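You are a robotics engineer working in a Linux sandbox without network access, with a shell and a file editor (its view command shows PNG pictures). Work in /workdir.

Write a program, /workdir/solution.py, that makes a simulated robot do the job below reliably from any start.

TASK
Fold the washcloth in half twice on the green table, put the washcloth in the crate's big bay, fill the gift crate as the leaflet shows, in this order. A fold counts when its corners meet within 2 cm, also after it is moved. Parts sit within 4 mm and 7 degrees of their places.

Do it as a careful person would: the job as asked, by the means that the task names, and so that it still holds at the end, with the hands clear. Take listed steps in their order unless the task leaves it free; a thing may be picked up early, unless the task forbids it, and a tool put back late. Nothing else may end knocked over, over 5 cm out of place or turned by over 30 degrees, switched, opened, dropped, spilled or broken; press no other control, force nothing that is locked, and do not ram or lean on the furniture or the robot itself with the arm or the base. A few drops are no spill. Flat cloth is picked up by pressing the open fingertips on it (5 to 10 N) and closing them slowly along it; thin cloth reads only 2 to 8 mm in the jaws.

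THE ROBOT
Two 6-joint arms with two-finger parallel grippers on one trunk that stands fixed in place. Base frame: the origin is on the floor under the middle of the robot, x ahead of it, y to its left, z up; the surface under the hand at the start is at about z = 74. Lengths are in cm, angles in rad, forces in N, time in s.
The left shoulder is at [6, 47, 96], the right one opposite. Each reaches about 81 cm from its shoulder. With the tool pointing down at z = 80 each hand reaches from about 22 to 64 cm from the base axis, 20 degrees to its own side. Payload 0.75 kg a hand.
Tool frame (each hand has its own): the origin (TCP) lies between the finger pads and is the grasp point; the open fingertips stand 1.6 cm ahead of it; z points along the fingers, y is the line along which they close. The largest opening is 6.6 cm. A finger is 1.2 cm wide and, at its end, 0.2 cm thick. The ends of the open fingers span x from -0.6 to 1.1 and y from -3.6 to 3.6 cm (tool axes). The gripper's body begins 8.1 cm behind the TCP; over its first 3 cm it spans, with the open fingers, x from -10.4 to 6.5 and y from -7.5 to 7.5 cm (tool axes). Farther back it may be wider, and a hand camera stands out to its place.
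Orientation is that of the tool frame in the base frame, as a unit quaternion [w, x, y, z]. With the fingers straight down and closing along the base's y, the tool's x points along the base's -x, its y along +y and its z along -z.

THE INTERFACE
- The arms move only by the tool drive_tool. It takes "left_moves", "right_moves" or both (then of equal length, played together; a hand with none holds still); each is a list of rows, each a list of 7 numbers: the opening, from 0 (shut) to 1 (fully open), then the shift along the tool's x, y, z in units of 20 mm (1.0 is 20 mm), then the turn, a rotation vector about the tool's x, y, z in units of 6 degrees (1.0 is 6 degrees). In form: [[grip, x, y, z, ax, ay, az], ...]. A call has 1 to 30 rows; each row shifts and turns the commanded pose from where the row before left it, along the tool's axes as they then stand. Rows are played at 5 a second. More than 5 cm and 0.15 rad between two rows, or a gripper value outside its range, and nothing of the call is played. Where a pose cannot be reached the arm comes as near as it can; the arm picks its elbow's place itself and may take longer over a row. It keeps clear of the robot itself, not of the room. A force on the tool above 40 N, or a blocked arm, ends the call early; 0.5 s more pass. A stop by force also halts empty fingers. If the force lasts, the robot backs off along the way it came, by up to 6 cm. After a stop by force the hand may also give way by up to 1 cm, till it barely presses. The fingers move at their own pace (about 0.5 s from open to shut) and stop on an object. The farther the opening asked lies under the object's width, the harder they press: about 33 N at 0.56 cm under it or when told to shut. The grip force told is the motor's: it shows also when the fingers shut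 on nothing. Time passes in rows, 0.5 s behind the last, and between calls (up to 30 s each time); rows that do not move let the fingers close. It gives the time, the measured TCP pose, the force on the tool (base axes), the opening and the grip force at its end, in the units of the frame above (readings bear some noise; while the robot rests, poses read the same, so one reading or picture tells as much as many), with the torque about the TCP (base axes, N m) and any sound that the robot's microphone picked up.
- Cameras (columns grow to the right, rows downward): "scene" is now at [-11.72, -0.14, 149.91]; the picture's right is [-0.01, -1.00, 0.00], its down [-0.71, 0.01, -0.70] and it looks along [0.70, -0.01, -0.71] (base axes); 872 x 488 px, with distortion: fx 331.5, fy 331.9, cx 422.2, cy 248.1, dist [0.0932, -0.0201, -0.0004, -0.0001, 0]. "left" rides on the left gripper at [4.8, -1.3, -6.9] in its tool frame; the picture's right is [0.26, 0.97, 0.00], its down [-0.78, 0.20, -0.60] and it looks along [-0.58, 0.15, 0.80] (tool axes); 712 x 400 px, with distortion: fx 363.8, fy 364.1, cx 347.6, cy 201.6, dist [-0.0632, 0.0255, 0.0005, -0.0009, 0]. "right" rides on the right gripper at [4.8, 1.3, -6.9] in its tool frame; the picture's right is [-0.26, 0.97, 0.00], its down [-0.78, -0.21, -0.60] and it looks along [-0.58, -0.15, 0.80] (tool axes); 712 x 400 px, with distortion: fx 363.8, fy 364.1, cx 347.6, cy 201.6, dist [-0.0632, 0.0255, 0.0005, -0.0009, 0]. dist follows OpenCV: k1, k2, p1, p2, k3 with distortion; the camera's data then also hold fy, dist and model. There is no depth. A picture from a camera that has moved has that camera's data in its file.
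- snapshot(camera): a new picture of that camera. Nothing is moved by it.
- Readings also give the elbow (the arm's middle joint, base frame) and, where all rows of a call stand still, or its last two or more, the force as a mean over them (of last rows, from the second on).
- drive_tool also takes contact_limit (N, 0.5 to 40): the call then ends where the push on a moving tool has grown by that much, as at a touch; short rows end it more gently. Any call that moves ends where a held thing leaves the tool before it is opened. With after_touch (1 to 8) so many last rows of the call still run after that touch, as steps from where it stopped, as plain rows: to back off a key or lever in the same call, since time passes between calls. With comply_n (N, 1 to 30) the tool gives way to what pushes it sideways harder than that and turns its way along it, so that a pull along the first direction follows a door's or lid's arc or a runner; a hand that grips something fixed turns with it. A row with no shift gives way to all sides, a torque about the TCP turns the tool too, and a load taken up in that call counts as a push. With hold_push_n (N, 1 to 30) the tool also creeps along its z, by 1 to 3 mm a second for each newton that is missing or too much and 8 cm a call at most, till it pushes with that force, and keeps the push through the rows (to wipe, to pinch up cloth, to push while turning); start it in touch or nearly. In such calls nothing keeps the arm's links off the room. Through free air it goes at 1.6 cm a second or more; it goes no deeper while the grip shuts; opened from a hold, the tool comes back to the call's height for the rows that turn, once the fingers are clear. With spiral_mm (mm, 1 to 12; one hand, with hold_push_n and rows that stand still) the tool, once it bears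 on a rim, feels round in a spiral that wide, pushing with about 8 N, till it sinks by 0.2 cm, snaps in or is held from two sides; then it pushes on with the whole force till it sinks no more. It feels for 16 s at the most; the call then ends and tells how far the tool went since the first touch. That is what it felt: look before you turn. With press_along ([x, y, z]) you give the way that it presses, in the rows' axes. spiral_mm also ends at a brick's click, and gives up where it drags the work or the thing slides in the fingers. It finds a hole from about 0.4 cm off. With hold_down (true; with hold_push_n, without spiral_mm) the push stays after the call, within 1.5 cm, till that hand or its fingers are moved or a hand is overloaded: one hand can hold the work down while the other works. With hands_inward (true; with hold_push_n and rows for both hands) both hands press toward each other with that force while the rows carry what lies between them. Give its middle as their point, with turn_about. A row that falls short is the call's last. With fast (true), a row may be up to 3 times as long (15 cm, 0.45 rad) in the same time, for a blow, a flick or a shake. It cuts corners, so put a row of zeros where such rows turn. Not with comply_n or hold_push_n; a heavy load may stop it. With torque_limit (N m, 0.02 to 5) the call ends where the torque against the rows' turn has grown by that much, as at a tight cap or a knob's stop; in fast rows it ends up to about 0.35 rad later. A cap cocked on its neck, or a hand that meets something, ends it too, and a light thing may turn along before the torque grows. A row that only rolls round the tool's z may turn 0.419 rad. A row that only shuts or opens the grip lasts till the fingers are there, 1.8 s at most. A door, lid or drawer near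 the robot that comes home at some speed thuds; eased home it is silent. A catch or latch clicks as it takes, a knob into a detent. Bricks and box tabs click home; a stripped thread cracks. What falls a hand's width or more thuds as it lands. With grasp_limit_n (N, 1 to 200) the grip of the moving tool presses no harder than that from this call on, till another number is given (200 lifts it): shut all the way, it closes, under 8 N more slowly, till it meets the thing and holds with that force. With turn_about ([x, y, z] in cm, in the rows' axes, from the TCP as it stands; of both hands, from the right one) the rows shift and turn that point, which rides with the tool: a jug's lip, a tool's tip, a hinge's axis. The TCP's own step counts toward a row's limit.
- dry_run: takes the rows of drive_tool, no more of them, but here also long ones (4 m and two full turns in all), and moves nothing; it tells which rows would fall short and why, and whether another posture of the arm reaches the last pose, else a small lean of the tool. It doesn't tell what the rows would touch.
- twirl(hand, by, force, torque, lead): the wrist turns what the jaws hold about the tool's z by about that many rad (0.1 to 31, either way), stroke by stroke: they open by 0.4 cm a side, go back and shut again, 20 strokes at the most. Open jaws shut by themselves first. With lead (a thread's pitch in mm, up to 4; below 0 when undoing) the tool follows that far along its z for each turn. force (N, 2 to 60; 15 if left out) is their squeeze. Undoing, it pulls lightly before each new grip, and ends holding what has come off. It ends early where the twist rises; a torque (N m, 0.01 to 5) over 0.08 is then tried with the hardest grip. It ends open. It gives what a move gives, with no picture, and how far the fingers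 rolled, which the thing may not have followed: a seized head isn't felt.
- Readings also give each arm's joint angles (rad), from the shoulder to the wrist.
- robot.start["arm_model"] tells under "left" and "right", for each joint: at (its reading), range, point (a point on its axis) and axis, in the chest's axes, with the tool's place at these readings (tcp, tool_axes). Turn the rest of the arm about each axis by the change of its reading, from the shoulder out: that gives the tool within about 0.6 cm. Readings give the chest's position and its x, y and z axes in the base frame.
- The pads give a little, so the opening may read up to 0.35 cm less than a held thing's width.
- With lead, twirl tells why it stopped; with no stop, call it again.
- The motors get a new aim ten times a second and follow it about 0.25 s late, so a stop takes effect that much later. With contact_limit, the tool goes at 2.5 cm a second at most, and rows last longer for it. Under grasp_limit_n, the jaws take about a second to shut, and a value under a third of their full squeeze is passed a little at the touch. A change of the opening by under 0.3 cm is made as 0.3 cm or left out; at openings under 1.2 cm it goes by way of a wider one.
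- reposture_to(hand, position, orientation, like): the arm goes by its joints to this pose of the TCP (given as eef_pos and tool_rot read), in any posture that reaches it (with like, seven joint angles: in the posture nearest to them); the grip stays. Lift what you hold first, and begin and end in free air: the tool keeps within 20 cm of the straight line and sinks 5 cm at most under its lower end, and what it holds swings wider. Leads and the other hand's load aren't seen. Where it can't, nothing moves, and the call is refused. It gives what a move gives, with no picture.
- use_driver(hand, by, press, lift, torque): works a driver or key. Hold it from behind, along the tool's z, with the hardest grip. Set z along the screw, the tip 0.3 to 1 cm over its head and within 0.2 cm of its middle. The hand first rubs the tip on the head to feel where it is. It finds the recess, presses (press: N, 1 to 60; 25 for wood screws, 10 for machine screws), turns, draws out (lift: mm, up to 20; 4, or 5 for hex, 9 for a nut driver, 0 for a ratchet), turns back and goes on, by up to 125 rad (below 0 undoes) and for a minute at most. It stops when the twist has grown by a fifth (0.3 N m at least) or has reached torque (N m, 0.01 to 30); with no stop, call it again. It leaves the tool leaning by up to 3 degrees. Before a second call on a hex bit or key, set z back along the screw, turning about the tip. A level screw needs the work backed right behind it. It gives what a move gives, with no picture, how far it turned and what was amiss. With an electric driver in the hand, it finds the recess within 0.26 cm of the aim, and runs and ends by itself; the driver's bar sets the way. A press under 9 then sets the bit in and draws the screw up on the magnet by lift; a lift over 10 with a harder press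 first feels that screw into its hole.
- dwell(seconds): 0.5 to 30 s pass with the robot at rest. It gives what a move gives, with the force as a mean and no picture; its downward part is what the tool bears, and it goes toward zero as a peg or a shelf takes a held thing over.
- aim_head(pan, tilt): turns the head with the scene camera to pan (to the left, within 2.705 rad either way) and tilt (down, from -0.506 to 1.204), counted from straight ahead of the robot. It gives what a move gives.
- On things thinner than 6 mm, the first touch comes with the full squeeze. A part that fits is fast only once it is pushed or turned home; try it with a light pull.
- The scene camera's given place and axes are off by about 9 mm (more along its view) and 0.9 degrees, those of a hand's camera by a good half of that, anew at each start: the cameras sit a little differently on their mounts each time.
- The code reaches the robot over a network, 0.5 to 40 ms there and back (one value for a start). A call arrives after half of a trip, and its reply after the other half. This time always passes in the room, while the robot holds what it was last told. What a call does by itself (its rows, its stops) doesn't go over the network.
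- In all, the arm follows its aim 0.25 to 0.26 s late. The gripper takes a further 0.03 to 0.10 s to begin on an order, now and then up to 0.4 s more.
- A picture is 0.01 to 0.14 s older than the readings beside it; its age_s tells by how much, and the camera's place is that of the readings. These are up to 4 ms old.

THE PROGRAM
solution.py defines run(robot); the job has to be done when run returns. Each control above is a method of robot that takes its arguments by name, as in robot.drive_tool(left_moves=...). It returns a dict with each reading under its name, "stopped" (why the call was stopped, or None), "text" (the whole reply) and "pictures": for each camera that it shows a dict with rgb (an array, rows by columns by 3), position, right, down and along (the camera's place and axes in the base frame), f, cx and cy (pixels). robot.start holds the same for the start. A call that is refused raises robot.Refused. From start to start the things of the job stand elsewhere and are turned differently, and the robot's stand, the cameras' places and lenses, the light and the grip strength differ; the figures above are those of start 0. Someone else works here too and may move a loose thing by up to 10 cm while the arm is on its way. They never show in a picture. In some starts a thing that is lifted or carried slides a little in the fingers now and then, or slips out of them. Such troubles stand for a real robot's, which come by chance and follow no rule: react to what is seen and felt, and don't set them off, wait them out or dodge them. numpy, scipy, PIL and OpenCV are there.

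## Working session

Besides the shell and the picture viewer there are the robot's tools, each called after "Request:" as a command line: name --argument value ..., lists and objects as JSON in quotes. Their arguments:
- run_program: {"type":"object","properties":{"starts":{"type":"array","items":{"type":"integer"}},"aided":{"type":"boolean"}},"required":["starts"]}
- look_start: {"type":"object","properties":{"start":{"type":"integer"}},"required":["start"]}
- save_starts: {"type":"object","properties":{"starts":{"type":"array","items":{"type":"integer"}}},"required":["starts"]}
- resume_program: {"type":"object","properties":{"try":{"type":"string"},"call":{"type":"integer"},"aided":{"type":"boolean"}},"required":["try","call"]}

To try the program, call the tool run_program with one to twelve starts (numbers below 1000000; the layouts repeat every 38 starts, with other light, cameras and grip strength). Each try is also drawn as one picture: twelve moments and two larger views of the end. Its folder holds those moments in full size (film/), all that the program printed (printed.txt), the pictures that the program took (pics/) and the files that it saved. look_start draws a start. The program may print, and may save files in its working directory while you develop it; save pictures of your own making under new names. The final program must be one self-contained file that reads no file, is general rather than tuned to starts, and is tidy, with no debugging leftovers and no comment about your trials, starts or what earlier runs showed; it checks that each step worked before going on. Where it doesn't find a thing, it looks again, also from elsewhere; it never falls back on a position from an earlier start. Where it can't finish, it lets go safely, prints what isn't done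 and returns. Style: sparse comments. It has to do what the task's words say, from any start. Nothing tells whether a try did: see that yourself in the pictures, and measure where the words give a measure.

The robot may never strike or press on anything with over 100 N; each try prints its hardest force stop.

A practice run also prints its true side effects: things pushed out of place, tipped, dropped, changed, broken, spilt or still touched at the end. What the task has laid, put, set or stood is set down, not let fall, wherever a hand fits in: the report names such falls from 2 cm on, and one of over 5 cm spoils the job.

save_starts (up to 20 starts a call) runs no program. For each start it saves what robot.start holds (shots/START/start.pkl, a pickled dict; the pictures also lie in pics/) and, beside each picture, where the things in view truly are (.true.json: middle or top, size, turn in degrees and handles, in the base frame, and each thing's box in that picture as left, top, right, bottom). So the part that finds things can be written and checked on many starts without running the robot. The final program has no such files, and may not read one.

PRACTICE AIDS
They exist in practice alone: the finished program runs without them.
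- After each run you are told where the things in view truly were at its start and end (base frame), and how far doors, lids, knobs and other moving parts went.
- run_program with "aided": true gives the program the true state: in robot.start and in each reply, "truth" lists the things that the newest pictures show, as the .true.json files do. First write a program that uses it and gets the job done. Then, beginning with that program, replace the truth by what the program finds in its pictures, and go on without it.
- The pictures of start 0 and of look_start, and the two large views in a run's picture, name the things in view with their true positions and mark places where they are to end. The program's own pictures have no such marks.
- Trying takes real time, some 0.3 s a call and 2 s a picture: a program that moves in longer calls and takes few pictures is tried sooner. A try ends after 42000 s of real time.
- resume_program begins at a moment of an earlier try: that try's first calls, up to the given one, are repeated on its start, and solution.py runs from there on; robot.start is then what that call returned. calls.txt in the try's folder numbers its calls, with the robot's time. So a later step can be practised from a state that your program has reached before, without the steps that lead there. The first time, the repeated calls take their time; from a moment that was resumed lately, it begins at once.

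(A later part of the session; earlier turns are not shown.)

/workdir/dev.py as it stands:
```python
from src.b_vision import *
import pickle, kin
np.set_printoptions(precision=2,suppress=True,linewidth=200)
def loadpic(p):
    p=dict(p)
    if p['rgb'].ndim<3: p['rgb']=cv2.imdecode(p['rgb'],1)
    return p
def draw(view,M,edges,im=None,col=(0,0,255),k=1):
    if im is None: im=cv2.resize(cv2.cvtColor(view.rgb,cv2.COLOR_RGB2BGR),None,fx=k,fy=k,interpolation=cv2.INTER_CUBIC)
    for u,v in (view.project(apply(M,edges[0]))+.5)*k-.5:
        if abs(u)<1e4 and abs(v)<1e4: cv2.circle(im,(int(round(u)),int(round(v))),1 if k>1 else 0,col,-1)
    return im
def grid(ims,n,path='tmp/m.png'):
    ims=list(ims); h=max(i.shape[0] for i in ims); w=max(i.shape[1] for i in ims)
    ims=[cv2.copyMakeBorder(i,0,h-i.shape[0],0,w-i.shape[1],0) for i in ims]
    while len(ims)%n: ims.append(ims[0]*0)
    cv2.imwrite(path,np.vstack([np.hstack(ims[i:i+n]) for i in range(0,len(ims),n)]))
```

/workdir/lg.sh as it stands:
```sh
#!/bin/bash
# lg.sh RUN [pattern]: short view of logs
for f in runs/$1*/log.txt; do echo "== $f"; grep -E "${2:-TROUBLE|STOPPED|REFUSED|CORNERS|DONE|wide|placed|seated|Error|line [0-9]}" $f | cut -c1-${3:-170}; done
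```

```bash
cd /workdir && cat src/f_cloth.py
```

```text
from src.e_setup import *


# The washcloth

SHEET = 29.6
SKEW = 28
STRIP = np.array([(x, y, z) for y in np.linspace(-15.4, 15.4, 22) for x in np.linspace(-2, 21, 17)
                  for z in ((0.5,) if x < 14 else (1.2, 5))])


def sharp_corner(P, corner, inward):
    """Where the two edges that leave a corner of an outline meet."""
    lines = []
    for turn in (45, -45):
        d = rz(turn)[:2, :2] @ inward
        n = vec(-d[1], d[0])
        along, off, fit = (P - corner) @ d, (P - corner) @ n, vec(0, 0)
        for within in (1.5, 0.6, 0.25):
            m = (along > 1) & (along < 6) & (np.abs(off - np.polyval(fit, along)) < np.minimum(within, 0.8 * along))
            if m.sum() < 15 or np.ptp(along[m]) < 1.5:
                return corner
            fit = np.polyfit(along[m], off[m], 1)
        lines.append((n - fit[0] * d, fit[1]))
    return corner + np.linalg.solve([line[0] for line in lines], [line[1] for line in lines])


def squared(P):
    """The frame of the smallest rectangle round an outline, its x most nearly ahead, and the outline in it."""
    middle, _, _, yaw = rectangle(P)
    T = pose((*middle, TABLE), rexp(Z * ((yaw + np.pi / 4) % (np.pi / 2) - np.pi / 4)))
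    return T, apply(inv(T), P)


def ends(Q, row, within=1.2):
    """The right and the left end of an outline along one of its rows; NaN where it does not show."""
    y = Q[np.abs(Q[:, 0] - row) < within, 1]
    return [np.median(y[m]) if m.sum() > 3 else np.nan for m in (y < y.min(initial=99) + 0.8, y > y.max(initial=-99) - 0.8)]


def edge_pose(T, row, y, height, roll, lean):
    """Fingertips at a place of the frame T, closing along its y; a roll swings them that way."""
    return T @ tip_pose(vec(row, y, height), rx(roll) @ facing(0, lean))


def edge_pinch(T, row, edge, lean, opening, bunch, heights, rolls):
    """Poses for a pinch in which one finger pins the cloth while the other pushes its edge up against it."""
    return [edge_pose(T, row, edge - 0.55 + (opening + k * (opening - bunch)) / 2, np.interp(k, (0, 1), heights),
                      np.interp(k, (0, 1), rolls), lean) for k in np.linspace(0, 1, 11)]


def crease_pinch(T, row, edge, lean):
    return edge_pinch(T, row, edge, lean, 6.5, 1.6, (0.6, 0.8), (8, 12))


def fold_way(T, row, right, middle, lean):
    """Poses that carry the strip's right end from above its middle over to the left end."""
    stop = 2 * middle - right - 4.95
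    return [edge_pose(T, row + 0.3, y, height, roll, lean)
            for y, height, roll in ((middle - 6, 9, 10), (middle, 9, 18), (stop - 3, 6, 27), (stop, 2.6, 30))]


def followed(before, after):
    """How the left end of an outline has moved."""
    after = after[after[:, 1] > after[:, 1].max() - 9]
    M, tree = pose(Y * (after[:, 1].max() - before[:, 1].max())), cKDTree(before)
    for _ in range(40):
        gap, nearest = tree.query(apply(inv(M), after))
        near = gap <= np.percentile(gap, 90)
        P, Q = before[nearest[near]], after[near]
        C = (P - P.mean(0)).T @ (Q - Q.mean(0))
        R = rexp(Z * np.arctan2(C[0, 1] - C[1, 0], C[0, 0] + C[1, 1]))
        M = pose(Q.mean(0) - R @ P.mean(0), R)
    return M


def drape_way(arm, T, half, lean):
    """Poses that lay the hanging cloth down toward the robot; a flat descent keeps its edges from tucking in."""
    return [T @ tip_pose(vec(x, arm.side * half, height), ry(-tilt) @ facing(-90 * arm.side, lean))
            for x, height, tilt in ((18, 14.8, 15), (9.6, 11.8, 25), (0, 1.2, 30))]


class Folding(Setup):
    def outline(self, height, bare=False):
        """The cloth's outline in the scene camera's picture; with bare, only where the table shows beside it."""
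        view = self.world.look()
        mask = cv2.morphologyEx(view.mask("cloth").astype(np.uint8), cv2.MORPH_OPEN, np.ones((3, 3)))
        if mask.sum() < 300:
            return np.zeros((0, 3))
        warm = view.img[..., 0] + view.img[..., 1] - 2 * view.img[..., 2]
        level = (np.median(warm[mask > 0]) + np.median(warm[view.mask("table")])) / 2
        warm = np.where(cv2.dilate(mask, np.ones((5, 5))) > 0, warm, 0)
        warm = np.where(cv2.morphologyEx(mask, cv2.MORPH_CLOSE, np.ones((7, 7))) > 0, np.maximum(warm, level + 20), warm)
        uv = (blobs(cv2.resize(warm.astype(np.float32), None, fx=3, fy=3) > level, 0)[0] - 1) / 3
        if bare:
            uv = uv[view.sample(uv, cv2.blur(view.mask("table").astype(np.float32), (7, 7))) > 0.2]
        return on_plane(view, self.world.camera(view), uv, TABLE + height)

    def pinch(self, poses, outline, opening, bunch, push, least):
        """Presses the open fingertips on the cloth, closes them along it and lifts. Tells whether all hands hold."""
        body = self.body
        above = {arm: shifted(T[0], 3.2 * Z) for arm, T in poses.items()}
        for arm in poses:
            arm.opening = opening
        self.travel(above)
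        body.settle(above, 0.2)
        now = self.outline(outline[0, 2] - TABLE, bare=True)
        if len(now) < 50 or np.median(cKDTree(outline).query(now)[0]) > 0.5:
            return False
        stopped = self.sweep({arm: T[:1] for arm, T in poses.items()}, 0.8)
        stopped = stopped or body.play({arm: [arm.aim] * 4 for arm in poses}, hold_push_n=push)
        stopped = stopped or body.play({arm: [arm.joints(U) for U in T[1:] + T[-1:]] for arm, T in poses.items()},
                                       {arm: [*np.linspace(opening, bunch, 11)[1:], 0] for arm in poses},
                                       hold_push_n=push)
        body.note("pinch", stopped, [(untwist(inv(T[-1]) @ arm.tool())[:3], arm.width) for arm, T in poses.items()])
        if stopped or min(arm.width for arm in poses) < least:
            body.play({arm: [arm.aim] * 2 for arm in poses}, {arm: [opening] for arm in poses})
        stopped = self.sweep({arm: [shifted(T[-1], 3.5 * Z)] for arm, T in poses.items()}, 1.2) or stopped
        for arm in poses:
            body.anchor(arm)
        body.note("lifted", stopped, [arm.width for arm in poses])
        return not stopped and all(least <= arm.width < bunch + 1 for arm in poses)

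    def strip_places(self):
        """Frames in which the cloth can be laid down as a strip and folded again, the roomiest first."""
        world, places = self.world, []
        crate = world.place("crate")
        finger = np.array([(x, -18.7, 0) for x in (6, 10.5)])
        for yaw in range(-20, 21, 5):
            for x in np.arange(27.5, 44, 1.5):
                for y in crate[1, 3] + np.arange(33, 41, 0.4):
                    T = pose((x, y, TABLE), rz(yaw))
                    P = apply(T, STRIP)
                    if P[:, 0].min() > world.front + 1:
                        room = min(1.2, world.clearance(P, floor=False) + 0.3,
                                   apply(inv(crate) @ T, finger)[:, 1].min() - 17.0)
                        places.append((room - 0.015 * abs(yaw) - 0.03 * x - 0.02 * y, room, T))
        for _, room, T in sorted(places, key=lambda place: -place[0]):
            if room > -0.5 and self.second_plan(T, 6.8, -15.4, 0) is not None:
                yield T

    def second_plan(self, T, row, right, middle):
        """The pinch for the second fold, its lean, and the frame to which the strip is drawn to be within reach."""
        arm = self.right
        for least, lean in ((least, lean) for least in (0.2, -0.2) for lean in (5, 15, 25)):
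            pinch = edge_pinch(T, row, right, lean, 5.4, 0.9, (0.3, 0.4), (4, 8))
            for pull in np.arange(0, 13, 1.5) if self.fits(arm, pinch[:1], 5.4, least=least) else ():
                U = T @ pose(-pull * Y)
                way = fold_way(U, row, right, middle, lean)
                if self.fits(arm, [*way, shifted(way[-1], 5 * T[:3, 1])], 1) and self.fits(
                        arm, crease_pinch(U, row, middle + 1.5, max(lean, 12))[::10], 6.5):
                    return pinch, lean, U
        return None

    def drape_plan(self, T, corners):
        """For both hands: poses that pinch the cloth on its middle line, and those that lay it down."""
        pinches = {}
        for arm, (near, far) in ((self.left, corners[[0, 3]]), (self.right, corners[[1, 2]])):
            pinches[arm] = []
            for least, inset, lean in product((0.5, 0.1), (3.5, 4.5, 5.5), range(5, 30, 4)):
                p = vec(*(near + far) / 2 - (0.1, arm.side * inset), 0.25 + 0.88 * np.sin(np.radians(lean - 5)))
                pinch = [T @ tip_pose(p, facing(-90 * arm.side - SKEW * max(0, 1 - k / 9), lean)) for k in range(11)]
                if self.fits(arm, [pinch[0], pinch[-1]], 5, least=least) and arm.reaches(shifted(pinch[-1], 10 * Z)):
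                    pinches[arm].append((pinch, SHEET / 2 - inset, lean))
        for strip in self.strip_places() if all(pinches.values()) else ():
            plan = {}
            for arm in self.arms:
                for pinch, half, lean in pinches[arm][:12]:
                    way = drape_way(arm, strip, half, lean)
                    if self.fits(arm, way, 1):
                        plan[arm] = pinch, [shifted(pinch[-1], 10 * Z), *way]
                        break
            if len(plan) == 2:
                return plan
        raise Trouble("there is no room to fold the washcloth")

    def fold_first(self, outline):
        """Lifts the cloth by its middle line, so that the halves hang together, and lays it down.
        The fingers start askew: that shifts the halves by what the outer one loses in the second fold."""
        T, Q = squared(outline)
        Q = Q[:, :2]
        corners = np.array([sharp_corner(Q, Q[np.argmax(Q @ d)], -unit(vec(*d)))
                            for d in ((-1, 1), (-1, -1), (1, -1), (1, 1))])
        plan = self.drape_plan(T, corners)
        if self.pinch({arm: plan[arm][0] for arm in plan}, outline, 5.0, 0, 9, 0.15):
            if not self.sweep({arm: plan[arm][1][:2] for arm in plan}, 2.0):
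                self.sweep({arm: plan[arm][1][2:] for arm in plan})
        self.body.play({arm: [arm.aim] * 3 + arm.line(shifted(arm.target(), 4 * Z), step=1.5) for arm in plan},
                       {arm: [1, 1.8] for arm in plan})

    def fold_second(self, outline):
        """Carries the strip's right end over until the crease lies on the strip's middle."""
        arm = self.right
        T, Q = squared(outline)
        row = Q[:, 0].max() - 6.7
        (right, _), (_, left), middle = ends(Q, row), ends(Q, row - 3, 2.5), np.mean(ends(Q, row + 4))
        plan = self.second_plan(T, row, right, middle)
        if plan is None:
            raise Trouble("there is no room for the second fold")
        pinch, lean, drawn = plan
        if self.pinch({arm: pinch}, outline, 5.4, 0.9, 7, 0.53) and not self.sweep(
                {arm: fold_way(drawn, row, right, middle, lean)[:1]}):
            T = T @ followed(Q, apply(inv(T), self.outline(outline[0, 2] - TABLE, bare=True)))
            self.body.note("drawn", untwist(inv(drawn) @ T), row, right, middle, left)
            stopped = self.sweep({arm: fold_way(T, row, right, middle, lean)[1:]})
            for _ in range(0 if stopped else 2):
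                Q = apply(inv(T), self.outline(1.2, bare=True))
                crease, end = ends(Q[Q[:, 1] < middle + 4], row + 0.5, 2)[0], ends(Q, row - 3, 2.5)[1]
                short = 2 * (middle + np.nan_to_num(end - left) - crease)
                self.body.note("crease", crease, middle, end - left, short)
                goal = shifted(arm.target(), min(short, 2.5) * T[:3, 1])
                if not short > 0.6 or not arm.reaches(goal @ pose((0, 2.2, 0))):
                    break
                self.sweep({arm: [goal]}, 0.6)
        self.release(arm, 5.0, 1)

    def release(self, arm, opening, side):
        """Opens while the finger that lies on the cloth stays where it is, and draws back."""
        T, widths = arm.target(), np.linspace(min(arm.width, opening), opening, 5)
        path = [arm.joints(T @ pose(Y * side * (width - widths[0]) / 2)) for width in widths[1:]]
        path += arm.line(arm.tool(path[-1]) @ pose(-7 * Z), start=path[-1])
        self.body.play({arm: path}, {arm: widths[1:]})

    def stow(self, outline):
        """Takes the folded cloth by its last crease, draws it over the crate's rim into the big bay,
        and pushes it back against the wall, which squares its layers."""
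        arm, world = self.right, self.world
        T, Q = squared(outline)

        def way(lean):
            return [edge_pose(world.place("crate"), x, y, height, roll, lean) for x, y, height, roll in
                    ((0.7, 22, 7.3, 10), (0.7, 14.1, 7.3, 5), (0.7, 8.5, 4.3, 5), (0.7, 3.6, 2.1, 8),
                     (1.2, 5.0, 1.7, 8), (2.0, 7.4, 1.7, 8))]

        for lean in (5, 12, 19, 26):
            pinch = crease_pinch(T, 0, ends(Q, 0)[0], lean)
            if self.fits(arm, [pinch[0], pinch[-1], shifted(pinch[-1], 3.5 * Z)], 6.5) and self.fits(arm, way(lean), 1.5):
                break
        else:
            raise Trouble("the folded washcloth is out of reach")
        if self.pinch({arm: pinch}, outline, 6.5, 1.6, 7, 0.7) and not self.sweep({arm: way(lean)[:1]}):
            world.track(world.look(), "crate")
            if not self.sweep({arm: way(lean)[1:4]}):
                self.sweep({arm: way(lean)[4:]}, 0.6)
        self.release(arm, 3.5, -1)

    def smooth(self):
        """Strokes the upper layers of the stowed cloth toward the bay's corner."""
        arm, crate = self.right, self.world.place("crate")
        above, *stroke = (crate @ tip_pose(vec(*p), facing(45)) for p in
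                          ((4.5, 9, 6), (4.5, 9, 1.9), (5.5, 12.5, 1.9), (5.5, 12.5, 6)))
        arm.opening = 0
        self.travel({arm: above})
        self.body.go(arm, *stroke, step=0.6)
        arm.opening = OPEN

    def pack_cloth(self):
        """Does to the cloth whatever its shape shows to be next."""
        folds = 0
        for _ in range(10):
            self.survey()
            for pan in PANS:
                self.gaze(pan)
                outline = self.outline((0.3, 0.8, 1.3)[folds])
                if len(outline):
                    break
            else:
                raise Trouble("the washcloth was not found")
            T, Q = squared(outline)
            size = np.ptp(Q[:, :2], axis=0)
            self.body.note("cloth", T[:2, 3], size)
            if folds == 2 and (np.abs(apply(inv(self.world.place("crate")), T[:3, 3])[:2] - (0, 6.7)) < 4).all():
                return self.smooth()
            halved = size < 0.65 * SHEET
            folds = int(halved.sum())
            if (size < np.where(halved, 0.42, 0.85) * SHEET).any() or (halved[1] and not halved[0]):
                raise Trouble("the washcloth lies crumpled")
            (self.fold_first, self.fold_second, self.stow)[folds](outline)
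        raise Trouble("the washcloth could not be picked up")
```

```bash
cd /workdir && ls runs/042*/pics | sed -n 60,130p | tr '\n' ' ' && ./lg.sh 042 "" 200 | head -70; cat m26.py m27.py cl.py
```

```text
102_right.png 109_scene.json 109_scene.png 110_right.json 110_right.png 119_scene.json 119_scene.png 120_right.json 120_right.png 122_right.json 122_right.png 124_left.json 124_left.png 131_scene.json 131_scene.png 132_right.json 132_right.png 140_scene.json 140_scene.png 141_right.json 141_right.png 145_scene.json 145_scene.png 146_right.json 146_right.png 150_scene.json 150_scene.png 151_right.json 151_right.png 159_scene.json 159_scene.png 160_right.json 160_right.png 164_scene.json 164_scene.png 165_right.json 165_right.png 173_scene.json 173_scene.png 174_right.json 174_right.png 176_right.json 176_right.png 178_left.json 178_left.png 186_scene.json 186_scene.png 187_right.json 187_right.png 194_scene.json 194_scene.png 195_right.json 195_right.png 202_scene.json 202_scene.png 203_right.json 203_right.png 205_right.json 205_right.png 207_scene.json 207_scene.png 209_right.json 209_right.png 213_right.json 213_right.png 219_right.json 219_right.png 225_right.json 225_right.png 227_scene.json 227_scene.png == runs/042_start26/log.txt
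015 wide 1 0.73 0.38 (0.78 0.34)
019 DONE finding things 27.30
022 CORNERS before fold_first [ 29.9   9.4  74.3  29.3 -20.   74.3  58.5 -20.5  74.4  59.7   8.5  74.3] xy [29.41 41.38 29.81 29.2  41.67 29.02] 3d 41.67
040 CORNERS before fold_second [ 44.7  11.   74.3  44.7 -18.8  74.4  45.5 -17.5  74.8  45.4  12.1  74.8] xy [29.8  28.51  1.3   1.53 30.91 29.6 ] 3d 30.91
057 CORNERS before stow [44.7 11.1 74.3 44.  11.5 76.  45.1 12.2 75.4 45.5 12.2 74.8] xy [0.81 1.17 1.36 1.3  1.66 0.4 ] 3d 2.04
076 CORNERS end [ 46.7 -27.4  74.9  46.6 -23.8  76.6  47.5 -23.8  76.3  47.6 -25.1  76. ] xy [3.6  3.69 2.47 0.9  1.64 1.3 ] 3d 3.98
076 DONE the washcloth 127.30
101 wide 1 0.67 0.17 (0.67 0.09)
101 wide 1 0.73 0.06 (0.70 0.05)
103 DONE the long divider 164.20
112 wide 1 0.73 0.87 (0.72 0.82)
123 STOPPED drive_tool stopped in row 8 (right hand): the force on the tool changed by as much as was asked; the commanded pose now lies on the row's line, as far along as the tool got
130 wide 1 0.65 2.19 (0.79 0.59)
137 STOPPED drive_tool stopped in row 8 (right hand): the force on the tool changed by as much as was asked; the commanded pose now lies on the row's line, as far along as the tool got
144 wide 1 0.71 1.74 (0.94 0.58)
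153 wide 1 0.73 1.70 (0.73 0.67)
155 wide 1 0.66 0.38 (0.64 0.20)
155 DONE the first short divider 231.90
173 wide 1 0.65 1.76 (0.73 4.47)
181 wide 1 0.00 0.00 (0.00 0.00)
181 wide 3 0.00 0.00 (0.00 0.00)
183 wide 1 0.63 0.11 (0.63 0.07)
183 DONE the second short divider 272.60
202 wide 1 0.72 0.07 (0.72 0.11)
202 placed [ 0.04 -0.06  0.03] (true [ 6.5 -6.9  5.5] est [ 6.54 -6.9   5.51] yaw -117.00 45.00 tilt 0 0.00 crate [ 38.3 -40.1])
202 DONE the orange jar 301.40
210 wide 1 0.72 0.81 (0.72 0.40)
215 wide 1 0.62 0.79 (0.62 0.36)
221 wide 1 0.68 1.94 (0.70 1.05)
221 wide 1 0.75 2.10 (0.74 2.05)
221 placed [-0.18 -0.07  0.02] (true [  6.2 -13.4   5.5] est [  6.32 -13.43   5.5 ] yaw 175.00 45.00 tilt 0 0.00 crate [ 38.3 -40.1])
221 DONE the blue jar 331.10
244 placed [0.15 0.19 0.  ] (true [ 0.2 -6.6  4.3] est [ 0.15 -6.65  4.3 ] yaw -27.00 -45.00 tilt 0 0.00 crate [ 38.3 -40.1])
244 DONE the pink jar 365.80
257 wide 1 0.57 0.25 (0.61 0.30)
266 wide 1 0.64 0.16 (0.61 0.15)
266 placed [-0.04 -0.04 -0.01] (true [  0.  -13.3   4.3] est [ -0.04 -13.4    4.29] yaw -64.00 -45.00 tilt 0 0.00 crate [ 38.3 -40.1])
266 DONE the green jar 393.40
289 placed [ 0.26 -0.05 -0.01] (true [-6.2 -6.8  3.8] est [-6.24 -6.88  3.79] yaw -79.00 45.00 tilt 0 0.00 crate [ 38.3 -40.1])
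289 DONE the white jar 422.50
302 wide 1 0.64 1.65 (0.65 0.34)
308 wide 1 0.66 1.43 (0.66 1.27)
308 placed [-0.1 -0.2  0. ] (true [ -6.7 -13.6   3.8] est [ -6.6  -13.56   3.8 ] yaw 61.00 45.00 tilt 0 0.00 crate [ 38.3 -40.1])
308 DONE the black jar 452.30
325 wide 1 0.60 1.69 (0.69 0.55)
334 wide 1 0.15 0.09 (0.56 2.65)
334 wide 3 0.15 0.09 (0.54 6.81)
336 wide 1 0.67 0.14 (0.67 0.05)
336 DONE the gift card 492.30
337 DONE clearing the hands 496.20
def rel(job,tag):
    job.world.look()
    t=job.body.robot.truth.get('washcloth',[{}])[0]; C=np.array(t.get('own_corners',np.zeros((4,3))))
    C=apply(inv(job.world.place('crate')),C); D=C[:,None]-C
    note('REL',tag,C[0],'top',C[1]-C[0],'3rd',C[2]-C[0],'2nd',C[3]-C[0],'xy',np.linalg.norm(D[...,:2],axis=2).max(),'3d',np.linalg.norm(D,axis=2).max(),'w',job.right.width)
    return C
def stow_exp(self):
    arm, crate = self.right, self.world.place("crate")
    outline=self.outline(1.3)
    T, Q = squared(outline)
    for lean in (5, 12, 19, 26):
        pinch = crease_pinch(T, 0, ends(Q, 0)[0], lean)
        way = [edge_pose(crate, 0.7, y, height, roll, lean) for y, height, roll in
               ((22, 7.3, 10), (14.1, 7.3, 5), (8.5, 4.3, 5), (3.0, 2.1, 8))]
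        if self.fits(arm, [pinch[0], pinch[-1], shifted(pinch[-1], 3.5 * Z)], 6.5) and self.fits(arm, way, 1.5):
            break
    rel(self,'before')
    if self.pinch({arm: pinch}, outline, 6.5, 1.6, 7, 0.7):
        rel(self,'pinched'); self.world.look(arm)
        for i,w in enumerate(way):
            self.sweep({arm: [w]}); rel(self,f'way{i}')
    self.release(arm, 3.5, -1); rel(self,'released')
def snug(self):
    arm, crate = self.right, self.world.place("crate")
    self.park(); checkpoint(self,'stowed'); C=rel(self,'parked')
    Q=apply(inv(crate),self.outline(1.5)); note('outline',Q[:,:2].min(0),Q[:,:2].max(0))
    p=C[1,:2]-(4.0,4.0); d=vec(9.3,16.2)-C[1,:2]
    P=lambda p,h: crate@tip_pose(vec(*p,h),facing(45,0))
    arm.opening=0
    self.travel({arm:P(p,6)}); self.world.look(arm)
    self.body.go(arm,P(p,1.9),step=0.8); rel(self,'touch'); note('force',arm.force,apply(inv(crate)@arm.tool(),1.6*Z))
    for k in (1,2,3):
        self.body.go(arm,P(p+d*k/3,1.9),step=0.5); rel(self,f'drag{k}'); note('force',arm.force,apply(inv(crate)@arm.tool(),1.6*Z))
    self.body.go(arm,P(p+d,6),step=0.8); rel(self,'lifted'); self.world.look(arm)
    self.park(); rel(self,'end')
@guarded
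def run(robot):
    job=resumed(robot,Job)
    stow_exp(job); snug(job)
def rel(job,tag):
    job.world.look()
    t=job.body.robot.truth.get('washcloth',[{}])[0]; C=np.array(t.get('own_corners',np.zeros((4,3))))
    C=apply(inv(job.world.place('crate')),C); D=C[:,None]-C
    note('REL',tag,C[0],'top',C[1]-C[0],'3rd',C[2]-C[0],'2nd',C[3]-C[0],'xy',np.linalg.norm(D[...,:2],axis=2).max(),'3d',np.linalg.norm(D,axis=2).max(),'w',job.right.width)
    return C
def stow_exp(self):
    arm, crate = self.right, self.world.place("crate")
    outline=self.outline(1.3)
    T, Q = squared(outline)
    for lean in (5, 12, 19, 26):
        pinch = crease_pinch(T, 0, ends(Q, 0)[0], lean)
        way = [edge_pose(crate, 0.7, y, height, roll, lean) for y, height, roll in
               ((22, 7.3, 10), (14.1, 7.3, 5), (8.5, 4.3, 5), (3.0, 2.1, 8))]
        if self.fits(arm, [pinch[0], pinch[-1], shifted(pinch[-1], 3.5 * Z)], 6.5) and self.fits(arm, way, 1.5):
            break
    rel(self,'before')
    if self.pinch({arm: pinch}, outline, 6.5, 1.6, 7, 0.7):
        self.sweep({arm: way}); rel(self,'way3')
        for x,y in ((1.2,5.0),(1.7,6.2),(2.2,7.4)):
            self.sweep({arm: [edge_pose(crate,x,y,1.7,8,lean)]},0.6); rel(self,f'back{y}')
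    self.release(arm, 3.5, -1); rel(self,'released')
def snug(self):
    arm, crate = self.right, self.world.place("crate")
    self.park(); checkpoint(self,'stowed'); C=rel(self,'parked')
    Q=apply(inv(crate),self.outline(1.5)); note('outline',Q[:,:2].min(0),Q[:,:2].max(0))
    p=vec(4.5,9.0); d=vec(1.0,3.5)
    P=lambda p,h: crate@tip_pose(vec(*p,h),facing(45,0))
    arm.opening=0
    self.travel({arm:P(p,6)}); self.world.look(arm)
    self.body.go(arm,P(p,1.9),step=0.8); rel(self,'touch'); note('force',arm.force,apply(inv(crate)@arm.tool(),1.6*Z))
    for k in (3,):
        self.body.go(arm,P(p+d*k/3,1.9),step=0.5); rel(self,f'drag{k}'); note('force',arm.force,apply(inv(crate)@arm.tool(),1.6*Z))
    self.body.go(arm,P(p+d,6),step=0.8); rel(self,'lifted'); self.world.look(arm)
    self.park(); rel(self,'end')
@guarded
def run(robot):
    job=resumed(robot,Job)
    stow_exp(job); snug(job)
import glob,cv2,numpy as np,sys
from dev import grid
fs=sorted(glob.glob(f'/workdir/runs/{sys.argv[1]}*/pics/*scene.png')); y0=int(sys.argv[3]) if len(sys.argv)>3 else 0
ims=[]
for f in fs[-int(sys.argv[2]):]:
    im=cv2.imread(f)[230:350,420+y0:570+y0]; im=cv2.resize(im,None,fx=2.2,fy=2.2,interpolation=cv2.INTER_CUBIC); cv2.putText(im,f.split('/')[-1][:3],(3,14),0,.45,(0,0,255),1); ims.append(im)
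grid(ims,4)
```

```bash
cd /workdir && cat src/c_robot.py
```

```text
from src.b_vision import *


# Arms

LOW = vec(-3.054, -1.815, 0.035, -3.054, -1.833, -3.054)
HIGH = vec(3.054, 1.222, 3.107, 3.054, 2.199, 3.054)
EASY_LOW = vec(-1.7, -1.3, 0.5, -2.6, 0.3, -2.93)
EASY_HIGH = vec(1.7, 1.15, 2.8, 2.6, 2.12, 2.93)
UPPER, FORE, HAND = vec(5.955, 0, 30), 30.0, 19.97
OPEN = 6.6
FINGER_LINES = (((0.877, 0.244, 1.45), (1.62, 1.802, -2.2)), ((0.3, -0.016, 1.516), (-0.3, -0.013, 1.494)),
                ((-0.139, -0.005, 1.45), (-1.956, 0.496, -3.6)))
FINGER_HULLS = (
    [(0.85, -0.02, 1.55), (0.85, 0.25, 1.55), (-0.2, -0.02, 1.55), (-0.2, 0.25, 1.55), (1.7, 1.95, -2.5),
     (1.9, 0.45, -3.6), (1.9, 2.3, -3.6), (-2.6, 0.6, -5.4), (-2.6, 2.3, -5.4)],
    [(x, y, z) for y in (0.45, 2.55) for x, z in ((1.9, -3.6), (2.6, -4.35), (2.9, -5.2), (2.7, -6.2), (-2.6, -6.2))])


def prism(outline, half, step=1.2):
    """Points round an outline in x and z, drawn out to either side in y."""
    corners = np.array(outline, float)
    rim = np.vstack([np.linspace(a, b, int(np.linalg.norm(b - a) / step) + 1, endpoint=False)
                     for a, b in zip(corners, np.roll(corners, -1, 0))])
    return np.array([(x, y, z) for x, z in rim for y in np.linspace(-half, half, int(2 * half / step) + 2)])


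FINGER = np.array([(x, y, z) for z in np.linspace(1.6, -8, 17)
                   for x in np.linspace(np.interp(-z, (-1.6, 3.6, 5), (-0.4, -2.4, -2.8)),
                                        np.interp(-z, (-1.6, 2.4, 3.6), (0.9, 1.9, 2.9)), 4)
                   for y in (np.interp(-z, (0, 3.6), (0, 0.4)), np.interp(-z, (-1.6, 3.6), (0.27, 2.5)))])
PALM = (prism([(-2.7, -8.1), (2.8, -8.1), (2.8, -10.7), (-2.7, -10.7)], 7.5),
        prism([(2.8, -8.3), (4.3, -7.6), (5.3, -6.8), (6.6, -8.2), (5.5, -9.4), (2.8, -9.2)], 2.2),
        prism([(-3.2, -11), (-6.2, -11.4), (-10.4, -9.7), (-11.4, -12), (-7.3, -14), (-3.2, -14)], 2.3))


class Trouble(Exception):
    pass


class Slip(Trouble):
    pass


def shoulder(name):
    return vec(6, 47 * SIDE[name], 96)


def links(name, q):
    s = -SIDE[name]
    T = pose(shoulder(name), rexp(Z * s * q[0]))
    out = [T]
    for p, turn in ((0 * Z, Y * q[1]), (UPPER, Y * q[2]), (FORE * Z, Z * s * q[3]), (0 * Z, Y * q[4]),
                    (HAND * Z, Z * s * q[5])):
        T = T @ pose(p, rexp(turn))
        out.append(T)
    return out


def forward(name, q):
    return links(name, q)[-1]


def inverse(name, T):
    s = -SIDE[name]
    w = T[:3, 3] - HAND * T[:3, 2] - shoulder(name)
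    upper, bend = np.linalg.norm(UPPER), np.arctan2(UPPER[0], UPPER[2])
    c = (w @ w - upper ** 2 - FORE ** 2) / (2 * upper * FORE)
    elbow = np.arccos(np.clip(c, -1, 1))
    lean = np.arctan2(np.hypot(w[0], w[1]), w[2]) - np.arctan2(FORE * np.sin(elbow), upper + FORE * np.cos(elbow))
    pan = np.arctan2(w[1], w[0])
    W = (rexp(Z * pan) @ rexp(Y * (lean + elbow))).T @ T[:3, :3]
    return vec(s * pan, lean - bend, elbow + bend, s * np.arctan2(W[1, 2], W[0, 2]),
               np.arccos(np.clip(W[2, 2], -1, 1)), s * np.arctan2(W[2, 1], -W[2, 0]))


def slopes(f, n, h=1e-4):
    """Twist of the pose f(x), in its own frame, for each part of x near 0."""
    back = inv(f(np.zeros(n)))
    return np.array([untwist(back @ f(h * e)) for e in np.eye(n)]).T / h


class Arm:
    """An arm whose poses are true ones: the readings' errors, once estimated, are taken out."""

    def __init__(self, name):
        self.name, self.side = name, SIDE[name]
        self.error = np.zeros(18)
        along, right = unit(vec(-0.577, 0.153 * self.side, 0.802)), unit(vec(0.256 * self.side, 0.967, 0))
        down = unit(np.cross(along, right))
        self.mount = pose((4.76, -1.26 * self.side, -7.0), np.c_[np.cross(down, along), down, along])
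        self.way, self.trim = np.zeros(6), np.zeros(6)
        self.opening = OPEN
        self.travel, self.load = np.zeros(6), np.zeros((0, 3))
        self.q = self.aim = self.command = self.width = self.force = None
        self.lost = True

    def read(self, reply):
        q = np.delete(np.array(reply[self.name + "_joint angles"], float), 2)
        T = forward(self.name, q)
        J = T[:3, :3] @ slopes(lambda d: forward(self.name, q + d), 6)[:3]
        self.q = q + J.T @ np.linalg.solve(J @ J.T + 100 * np.eye(3), reply[self.name + "_eef_pos"] - T[:3, 3])
        self.width = reply[self.name + "_grip_width"]
        self.force = np.array(reply[self.name + "_wrist_force"], float)

    def base(self, error):
        return pose(shoulder(self.name)) @ twist(error[:6]) @ pose(-shoulder(self.name))

    def tool(self, q=None, error=None):
        error = self.error if error is None else error
        return self.base(error) @ forward(self.name, (self.q if q is None else q) + error[6:12] + error[12:])

    def camera(self):
        return self.tool() @ self.mount

    def target(self):
        return self.tool(self.aim)

    def joints(self, T):
        return inverse(self.name, inv(self.base(self.error)) @ T) - self.error[6:12] - self.error[12:]

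    def reaches(self, T, spare=0.0):
        q = self.joints(T)
        return bool((q > EASY_LOW + spare).all() and (q < EASY_HIGH - spare).all())

    def stretch(self, q):
        return np.linalg.norm((links(self.name, q)[3][:3, 3] - shoulder(self.name))[:2])

    def order(self, q):
        """The pose to command so that the joints, with their sag and friction, come to q."""
        reach = self.stretch(q)
        sag = vec(0, -0.45 * reach, -5.5, 0, -3, 0)
        friction = vec(1.6, 0.8 + 0.23 * reach, 5.3, 2.6, 3.5, 2.0)
        self.way = np.where(np.abs(q - self.aim) > 7e-4, np.sign(q - self.aim), self.way)
        self.travel += np.abs(q - self.aim)
        self.aim = q
        return forward(self.name, np.clip(q + (sag + friction * self.way) / 1000 + self.trim, LOW + 0.02, HIGH - 0.02))

    def line(self, *poses, start=None, step=3.0, turn=0.1):
        """Joint angles, a row apart, along straight lines through the poses."""
        start = self.aim if start is None else start
        path, A = [], self.tool(start)
        for B in poses:
            d = untwist(inv(A) @ B)
            n = int(max(np.linalg.norm(d[:3]) / step, np.linalg.norm(d[3:]) / turn)) + 1
            path += [self.joints(blend(A, B, (i + 1) / n)) for i in range(n)]
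            A = B
        steps = np.abs(np.diff([start, *path], axis=0))
        if steps.max() > 0.6 or np.min(path, 0)[2] < 0.25 or (np.abs(np.array(path)[:, [3, 5]]) > 3.03).any():
            raise Trouble(f"the {self.name} arm cannot follow a path")
        return path

    def swing(self, goal, start=None, step=3.0, turn=0.1):
        """Joint angles, a row apart, as the joints turn evenly to those of goal."""
        start = self.aim if start is None else start
        T = [self.tool(start + (goal - start) * t) for t in np.linspace(0, 1, 7)]
        d = np.array([untwist(inv(a) @ b) for a, b in zip(T, T[1:])])
        n = int(6 * max(np.linalg.norm(d[:, :3], axis=1).max() / step, np.linalg.norm(d[:, 3:], axis=1).max() / turn))
        return [start + (goal - start) * t for t in np.linspace(0, 1, n + 2)[1:]]

    def eased(self, path):
        """Far out, the shoulder stalls unless it rises slowly."""
        rows = []
        for a, b in zip([self.aim, *path], path):
            n = int(max(0, a[1] - b[1]) / np.interp(self.stretch(a), (48, 53, 56), (0.15, 0.04, 0.018))) + 1
            rows += list(np.linspace(a, b, n + 1)[1:])
        return rows

    def finger_points(self, points, width=None):
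        half = Y * (self.width if width is None else width) / 2
        return [(np.array(points, float) + half) * (1, s, 1) for s in (-1, 1)]

    def hull(self, q, width=None):
        """Points of the hand and forearm, each with a radius, in the base frame."""
        frames = [self.base(self.error) @ T for T in links(self.name, q + self.error[6:12] + self.error[12:])]
        P = apply(frames[5], np.vstack([*self.finger_points(FINGER, self.opening if width is None else width),
                                        *PALM, self.load]))
        wrist = frames[3][:3, 3]
        spine = np.vstack([np.linspace(apply(frames[5], -13 * Z), wrist, 3), np.linspace(wrist, frames[2][:3, 3], 9)])
        return np.vstack([P, spine]), np.r_[np.zeros(len(P)), 3.5, 4.0, np.full(len(spine) - 2, 4.5)]

    def mask_fingers(self, view):
        for hull in FINGER_HULLS:
            for P in self.finger_points(hull):
                C = apply(inv(self.mount), P)
                C[:, 2] = np.maximum(C[:, 2], 0.3)
                view.cover((C[:, None] + np.linspace(0, 1, 9)[:, None, None, None] * (C[None] - C[:, None])).reshape(-1, 3))

    def mask_arm(self, view, camera):
        """Leaves this arm out of another camera's picture."""
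        frames = [inv(camera) @ self.base(self.error) @ T for T in links(self.name, self.q + self.error[6:12])]
        for P in (*self.finger_points(FINGER), *PALM):
            view.cover(apply(frames[5], P))
        joints = [apply(frames[5], -12 * Z), *(frames[i][:3, 3] for i in (3, 2, 1))]
        ball = 4.5 * unit(np.array(list(product((-1, 0, 1), repeat=3)), float))
        for a, b in zip(joints, joints[1:]):
            view.cover((np.linspace(a, b, 6)[:, None] + ball).reshape(-1, 3))

    def fit_mount(self, view):
        """Finds how the camera sits on the hand from the outline of the open fingers."""
        view.free[:] = True
        P, D, step = [], [], []
        for (a, b), n, sign in zip(np.array(FINGER_LINES), (30, 8, 30), (-1, 1, 1)):
            for s, p in zip((-1, 1), self.finger_points(a + np.linspace(0.03, 1, n)[:, None] * (b - a))):
                P.append(p)
                D.append(np.tile(unit(b - a) * (1, s, 1), (n, 1)))
                step.append(np.full((n, 3), 60.0 * s * sign))
        edges = np.vstack(P), np.vstack(D), np.vstack(step), np.ones(sum(map(len, P)))
        J = slopes(lambda d: inv(self.mount @ twist(d)), 6)
        cov = J @ np.diag(vec(0.4, 0.4, 0.65, 0.006, 0.006, 0.006) ** 2) @ J.T
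        nominal = inv(self.mount)
        fits = [fit_edges(view, M, edges, cov) for M in search_edges(view, nominal, edges, cov)]
        M, _, share = max(fits, key=lambda fit: fit[2])
        if share > 0.7:
            self.mount = inv(fit_edges(view, M, edges, cov, (2, 1.5, 1), nominal)[0])
        return share > 0.7


class Body:
    """Moves both arms."""

    def __init__(self, robot):
        self.robot = robot
        self.left, self.right = self.arms = Arm("left"), Arm("right")
        for arm in self.arms:
            arm.read(robot.start)
            arm.aim, arm.command = arm.q, forward(arm.name, arm.q)

    def note(self, *words):
        pass

    def call(self, control, **arguments):
        reply = getattr(self.robot, control)(**arguments)
        for arm in self.arms:
            arm.read(reply)
        return reply

    def anchor(self, arm):
        """Rows are relative; a move by the joints tells again where the commanded pose lies."""
        arm.aim, arm.trim = arm.q, np.zeros(6)
        T = arm.order(arm.q)
        x, y, z, w = Rotation.from_matrix(T[:3, :3]).as_quat().tolist()
        try:
            self.call("reposture_to", hand=arm.name, position=T[:3, 3].tolist(), orientation=[w, x, y, z])
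        except self.robot.Refused:
            return
        arm.command, arm.lost = T, False

    def play(self, paths, openings=None, **options):
        """Plays joint paths of one or both arms together. Gives why it stopped early, or None."""
        count = max(map(len, paths.values()))
        for first in range(0, count, 30):
            moves = {}
            for arm, path in paths.items():
                rows = moves[arm.name + "_moves"] = []
                for i in range(first, min(first + 30, count)):
                    if openings and arm in openings:
                        arm.opening = openings[arm][min(i, len(openings[arm]) - 1)]
                    T = arm.order(path[min(i, len(path) - 1)])
                    d = untwist(inv(arm.command) @ T)
                    d /= max(1, np.linalg.norm(d[:3]) / 4.9, np.linalg.norm(d[3:]) / 0.148)
                    arm.command = arm.command @ twist(d)
                    rows.append(np.r_[np.clip(arm.opening / OPEN, 0, 1), d[:3] / 2, d[3:] / np.radians(6)].tolist())
            stopped = self.call("drive_tool", **moves, **options)["stopped"]
            for arm in paths:
                if stopped or np.abs(arm.q - arm.aim).max() > 0.15:
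                    arm.aim, arm.command, arm.lost = arm.q, forward(arm.name, arm.q), True
                    stopped = stopped or "fell short"
            if stopped:
                return stopped
        return None

    def go(self, arm, *poses, step=3.0, turn=0.1):
        return self.play({arm: arm.line(*poses, step=step, turn=turn)})

    def settle(self, goals, within=0.1, tries=4):
        """In free air, trims the commands until the tools rest at their goals."""
        for _ in range(tries):
            paths = {}
            for arm, T in goals.items():
                miss = untwist(inv(arm.tool()) @ T)
                if np.linalg.norm(miss[:3]) + 8 * np.linalg.norm(miss[3:]) > within:
                    arm.trim = np.clip(arm.trim + np.clip(arm.aim - arm.q, -0.02, 0.02), -0.04, 0.04)
                    arm.aim = arm.q
                    paths[arm] = arm.line(T)
            if not paths or self.play(paths):
                return

    def grip(self, arm, opening, rows=2, **options):
        return self.play({arm: [arm.aim] * rows}, {arm: [opening]}, **options)
```

```bash
cd /workdir && ls runs/042*/pics/*.png | xargs -n1 basename | sed -n 1,34p | tr '\n' ' '; cat pics.py; cat src/e_setup.py
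```

```text
000_left.png 000_right.png 000_scene.png 005_left.png 006_right.png 008_scene.png 010_left.png 011_right.png 014_left.png 015_right.png 018_left.png 019_right.png 023_left.png 026_scene.png 027_scene.png 034_scene.png 048_scene.png 049_scene.png 054_scene.png 062_scene.png 064_scene.png 068_scene.png 069_scene.png 074_scene.png 082_scene.png 088_scene.png 089_scene.png 094_left.png 101_scene.png 102_right.png 109_scene.png 110_right.png 119_scene.png 120_right.png import sys,glob,cv2
from dev import grid
# pics.py run cols scale names...
run=sorted(glob.glob('runs/'+sys.argv[1]+'*'))[0]; n=int(sys.argv[2]); k=float(sys.argv[3])
fs=[]
for a in sys.argv[4:] or ['']:
    crop=None
    if ':' in a: a,c=a.split(':'); crop=list(map(int,c.split(',')))
    for f in sorted(glob.glob(f'{run}/{a}.png' if '/' in a else f'{run}/pics/*{a}*.png')): fs.append((f,crop))
ims=[]
for f,c in fs:
    im=cv2.imread(f)
    if c: im=im[c[1]:c[3],c[0]:c[2]]
    im=cv2.resize(im,None,fx=k,fy=k,interpolation=cv2.INTER_AREA if k<1 else cv2.INTER_CUBIC)
    cv2.putText(im,f.split('/')[-1][:-4],(3,14),0,.45,(0,0,255),1); ims.append(im)
grid(ims,n); print(len(ims))
from src.d_world import *


# Getting ready

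PLATFORM = Shape([(-30, 18.3, -60, 60, 0, 83.1, "black")], step=50)
PARK = {name: pose((32, 50 * side, 99), DOWN) for name, side in SIDE.items()}
PANS = (-0.1, 0.3, -0.5)


def facing(yaw, lean=0.0):
    """Fingers down, camera looking toward yaw; a lean swings the fingertips that way."""
    return rz(yaw) @ ry(-lean) @ DOWN


def tip_pose(p, R):
    return pose(p - 1.6 * R[:, 2], R)


def bearing(arm, p):
    d = vec(*p[:2]) - shoulder(arm.name)[:2]
    return np.degrees(np.arctan2(d[1], d[0]))


def vantage(arm, target, R, distance, spot=(0, -0.3)):
    """The tool's pose from which the hand's camera shows a target at a spot of its picture."""
    return pose(target - distance * R @ arm.mount[:3, :3] @ unit(vec(*spot, 1)) - R @ arm.mount[:3, 3], R)


class Setup:
    def __init__(self, robot):
        self.body = Body(robot)
        self.world = World(self.body)
        self.left, self.right = self.arms = self.body.arms
        self.pan = None

    def room(self, arm, q, width=None, without=(), floor=True):
        P, radius = arm.hull(q, width)
        return min(self.world.clearance(P, radius, without, floor), (PLATFORM.distance(P) - radius).min())

    def fits(self, arm, poses, width=None, without=(), least=0.3):
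        """Tells whether an arm reaches all the poses and touches nothing there but the table."""
        return all(arm.reaches(T, 0.02) for T in poses) and all(
            self.room(arm, arm.joints(T), width, without, False) > least for T in poses)

    def apart(self, q_left, q_right):
        (P, r), (Q, s) = self.left.hull(q_left), self.right.hull(q_right)
        thin = cKDTree(P[r == 0]).query(Q)[0] - s
        thick = np.linalg.norm(P[r > 0][:, None] - Q, axis=2) - r[r > 0][:, None] - s
        return min(thin.min(), thick.min())

    def raised(self, arm, T, height):
        """Joint angles for a pose higher up, and nearer or more upright where it has to be."""
        back = unit((shoulder(arm.name) - T[:3, 3]) * (1, 1, 0))
        up = shifted(T, Z * max(0, height - T[2, 3]))
        upright = pose(up[:3, 3], rexp(np.cross(T[:3, 2], -Z)) @ T[:3, :3])
        poses = (shifted(blend(up, upright, t), back * d) for d in range(0, 20, 2) for t in (0, 0.3, 0.6, 1))
        return arm.joints(next((U for U in poses if arm.reaches(U)), T))

    def route(self, arm, goal):
        """The lowest of a few ways to a goal that keeps clear of things."""
        here, end = arm.target(), arm.joints(goal)
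        ends = [(T[:3, 3], self.room(arm, q)) for T, q in ((here, arm.aim), (goal, end))]
        ways = []
        for height in (0, 84, 89, 94, 100, 107):
            stops = [arm.aim] + [self.raised(arm, T, height) for T in (here, goal) if T[2, 3] < height - 1] + [end]
            spare = min(self.room(arm, q) - min(
                [2.0] + [room - 0.2 + 0.15 * np.linalg.norm(arm.tool(q)[:3, 3] - p) for p, room in ends])
                for a, b in zip(stops, stops[1:]) for q in arm.swing(b, a, step=2.0))
            ways.append((spare, [q for a, b in zip(stops, stops[1:]) for q in arm.swing(b, a, step=4.0, turn=0.135)]))
            if spare >= 0:
                break
        spare, path = max(ways, key=lambda way: way[0])
        if spare < -1.0:
            raise Trouble(f"the {arm.name} arm has no free way")
        return path

    def travel(self, goals, last=None):
        """Takes hands to their goals; one of them may be held back to arrive last."""
        for _ in range(3):
            for arm in goals:
                if arm.lost:
                    self.body.anchor(arm)
            paths = {arm: arm.eased(self.route(arm, goal)) for arm, goal in goals.items()}
            if last:
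                wait = max(len(path) for arm, path in paths.items() if arm is not last) + 4 - len(paths[last])
                paths[last] = [last.aim] * wait + paths[last]
            stopped = self.body.play(paths)
            if not stopped:
                return
            if "left the tool" in stopped:
                raise Slip("something has slipped out of the fingers")
            self.body.play({arm: arm.swing(arm.aim + (0, -0.07, -0.03, 0, 0.1, 0), step=0.9) for arm in goals})
        raise Trouble(f"an arm was stopped on its way ({stopped})")

    def sweep(self, keys, step=1.5, **options):
        """Moves hands in step with each other along straight lines through their poses."""
        paths = {arm: [] for arm in keys}
        chains = {arm: [arm.target(), *poses] for arm, poses in keys.items()}
        for legs in zip(*(zip(chain, chain[1:]) for chain in chains.values())):
            moves = np.array([untwist(inv(A) @ B) for A, B in legs])
            n = int(max(np.linalg.norm(moves[:, :3], axis=1).max() / step,
                        np.linalg.norm(moves[:, 3:], axis=1).max() / 0.12)) + 1
            for arm, (A, B) in zip(keys, legs):
                paths[arm] += [arm.joints(blend(A, B, (i + 1) / n)) for i in range(n)]
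        return self.body.play(paths, **options)

    def park(self, *arms):
        goals = {arm: PARK[arm.name] for arm in arms or self.arms
                 if arm.lost or not np.allclose(arm.target(), PARK[arm.name], atol=0.3)}
        if goals:
            self.travel(goals)

    def gaze(self, pan):
        if pan != self.pan:
            self.pan = pan
            self.body.call("aim_head", pan=pan, tilt=0.85)

    def overlook(self, arm, target, yaw, distance=30):
        """A pose from which a hand's camera shows a target, or None."""
        poses = (vantage(arm, target, facing(yaw, lean), distance) for lean in range(0, 60, 5))
        return next((T for T in poses if arm.reaches(T)), None)

    def other_views(self):
        """Pictures from ever more places, for something that did not show."""
        for arm, x, y in ((self.right, 66, -45), (self.right, 64, -18), (self.right, 40, -33), (self.left, 45, 33),
                          (self.left, 58, 8)):
            T = self.overlook(arm, vec(x, y, TABLE + 3), bearing(arm, (x, y)), 36)
            if T is not None:
                self.park(*(other for other in self.arms if other is not arm))
                self.travel({arm: T})
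                yield self.world.look(arm)
        self.park()
        for pan in (*PANS[1:], PANS[0]):
            self.gaze(pan)
            yield self.world.look()

    def survey(self):
        """With both hands parked, sees where everything stands now. Gives the jars that do not show."""
        world = self.world
        self.park()
        self.gaze(PANS[0])
        view = world.look()
        lost = [name for name in ("crate", "rack") if not world.track(view, name) and name not in world.found]
        if world.front is None:
            world.find_table(view)
        if world.leaflet is None:
            world.find_leaflet(view)
        missing = [paint for paint in JARS if paint not in world.packed and not world.find_jar(view, paint)]
        for name in lost:
            if not any(world.find(view, name) for view in self.other_views()):
                raise Trouble(f"the {name} was not found")
        return missing

    def inspect(self, views):
        """Lets hands look at the crate or the rack: views gives each a name, a target and a heading."""
        goals = {arm: self.overlook(arm, target, yaw) for arm, (_, target, yaw) in views.items()}
        goals = {arm: T for arm, T in goals.items() if T is not None}
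        if goals:
            self.travel(goals)
        for arm in goals:
            self.world.observe(self.world.look(arm), views[arm][0])

    def prepare(self):
        """Finds the things, and learns from several views how far the cameras and arms are off."""
        world = self.world
        self.park()
        for arm in self.arms:
            for yaw in (25, -25, None):
                if arm.fit_mount(world.look(arm)):
                    break
                if yaw is None:
                    raise Trouble(f"the {arm.name} camera does not show the fingers")
                self.travel({arm: pose((40, 35 * arm.side, 96), facing(yaw, -15))})
        self.survey()
        crate, rack = (apply(world.place(name), 3 * Z) for name in ("crate", "rack"))
        for yaw in (0, 80, -80):
            self.inspect({self.left: ("rack", rack, -yaw), self.right: ("crate", crate, yaw)})
        self.park(self.right)
        self.inspect({self.left: ("crate", crate + 10 * Y, -70)})
        world.leaflet = None
```

```bash
cd /workdir && python3 pics.py 042 3 3.2 069_scene:400,210,580,360 074_scene:400,210,580,360 082_scene:400,210,580,360 088_scene:400,210,580,360 089_scene:400,210,580,360 101_scene:400,210,580,360
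```

```text
6
```

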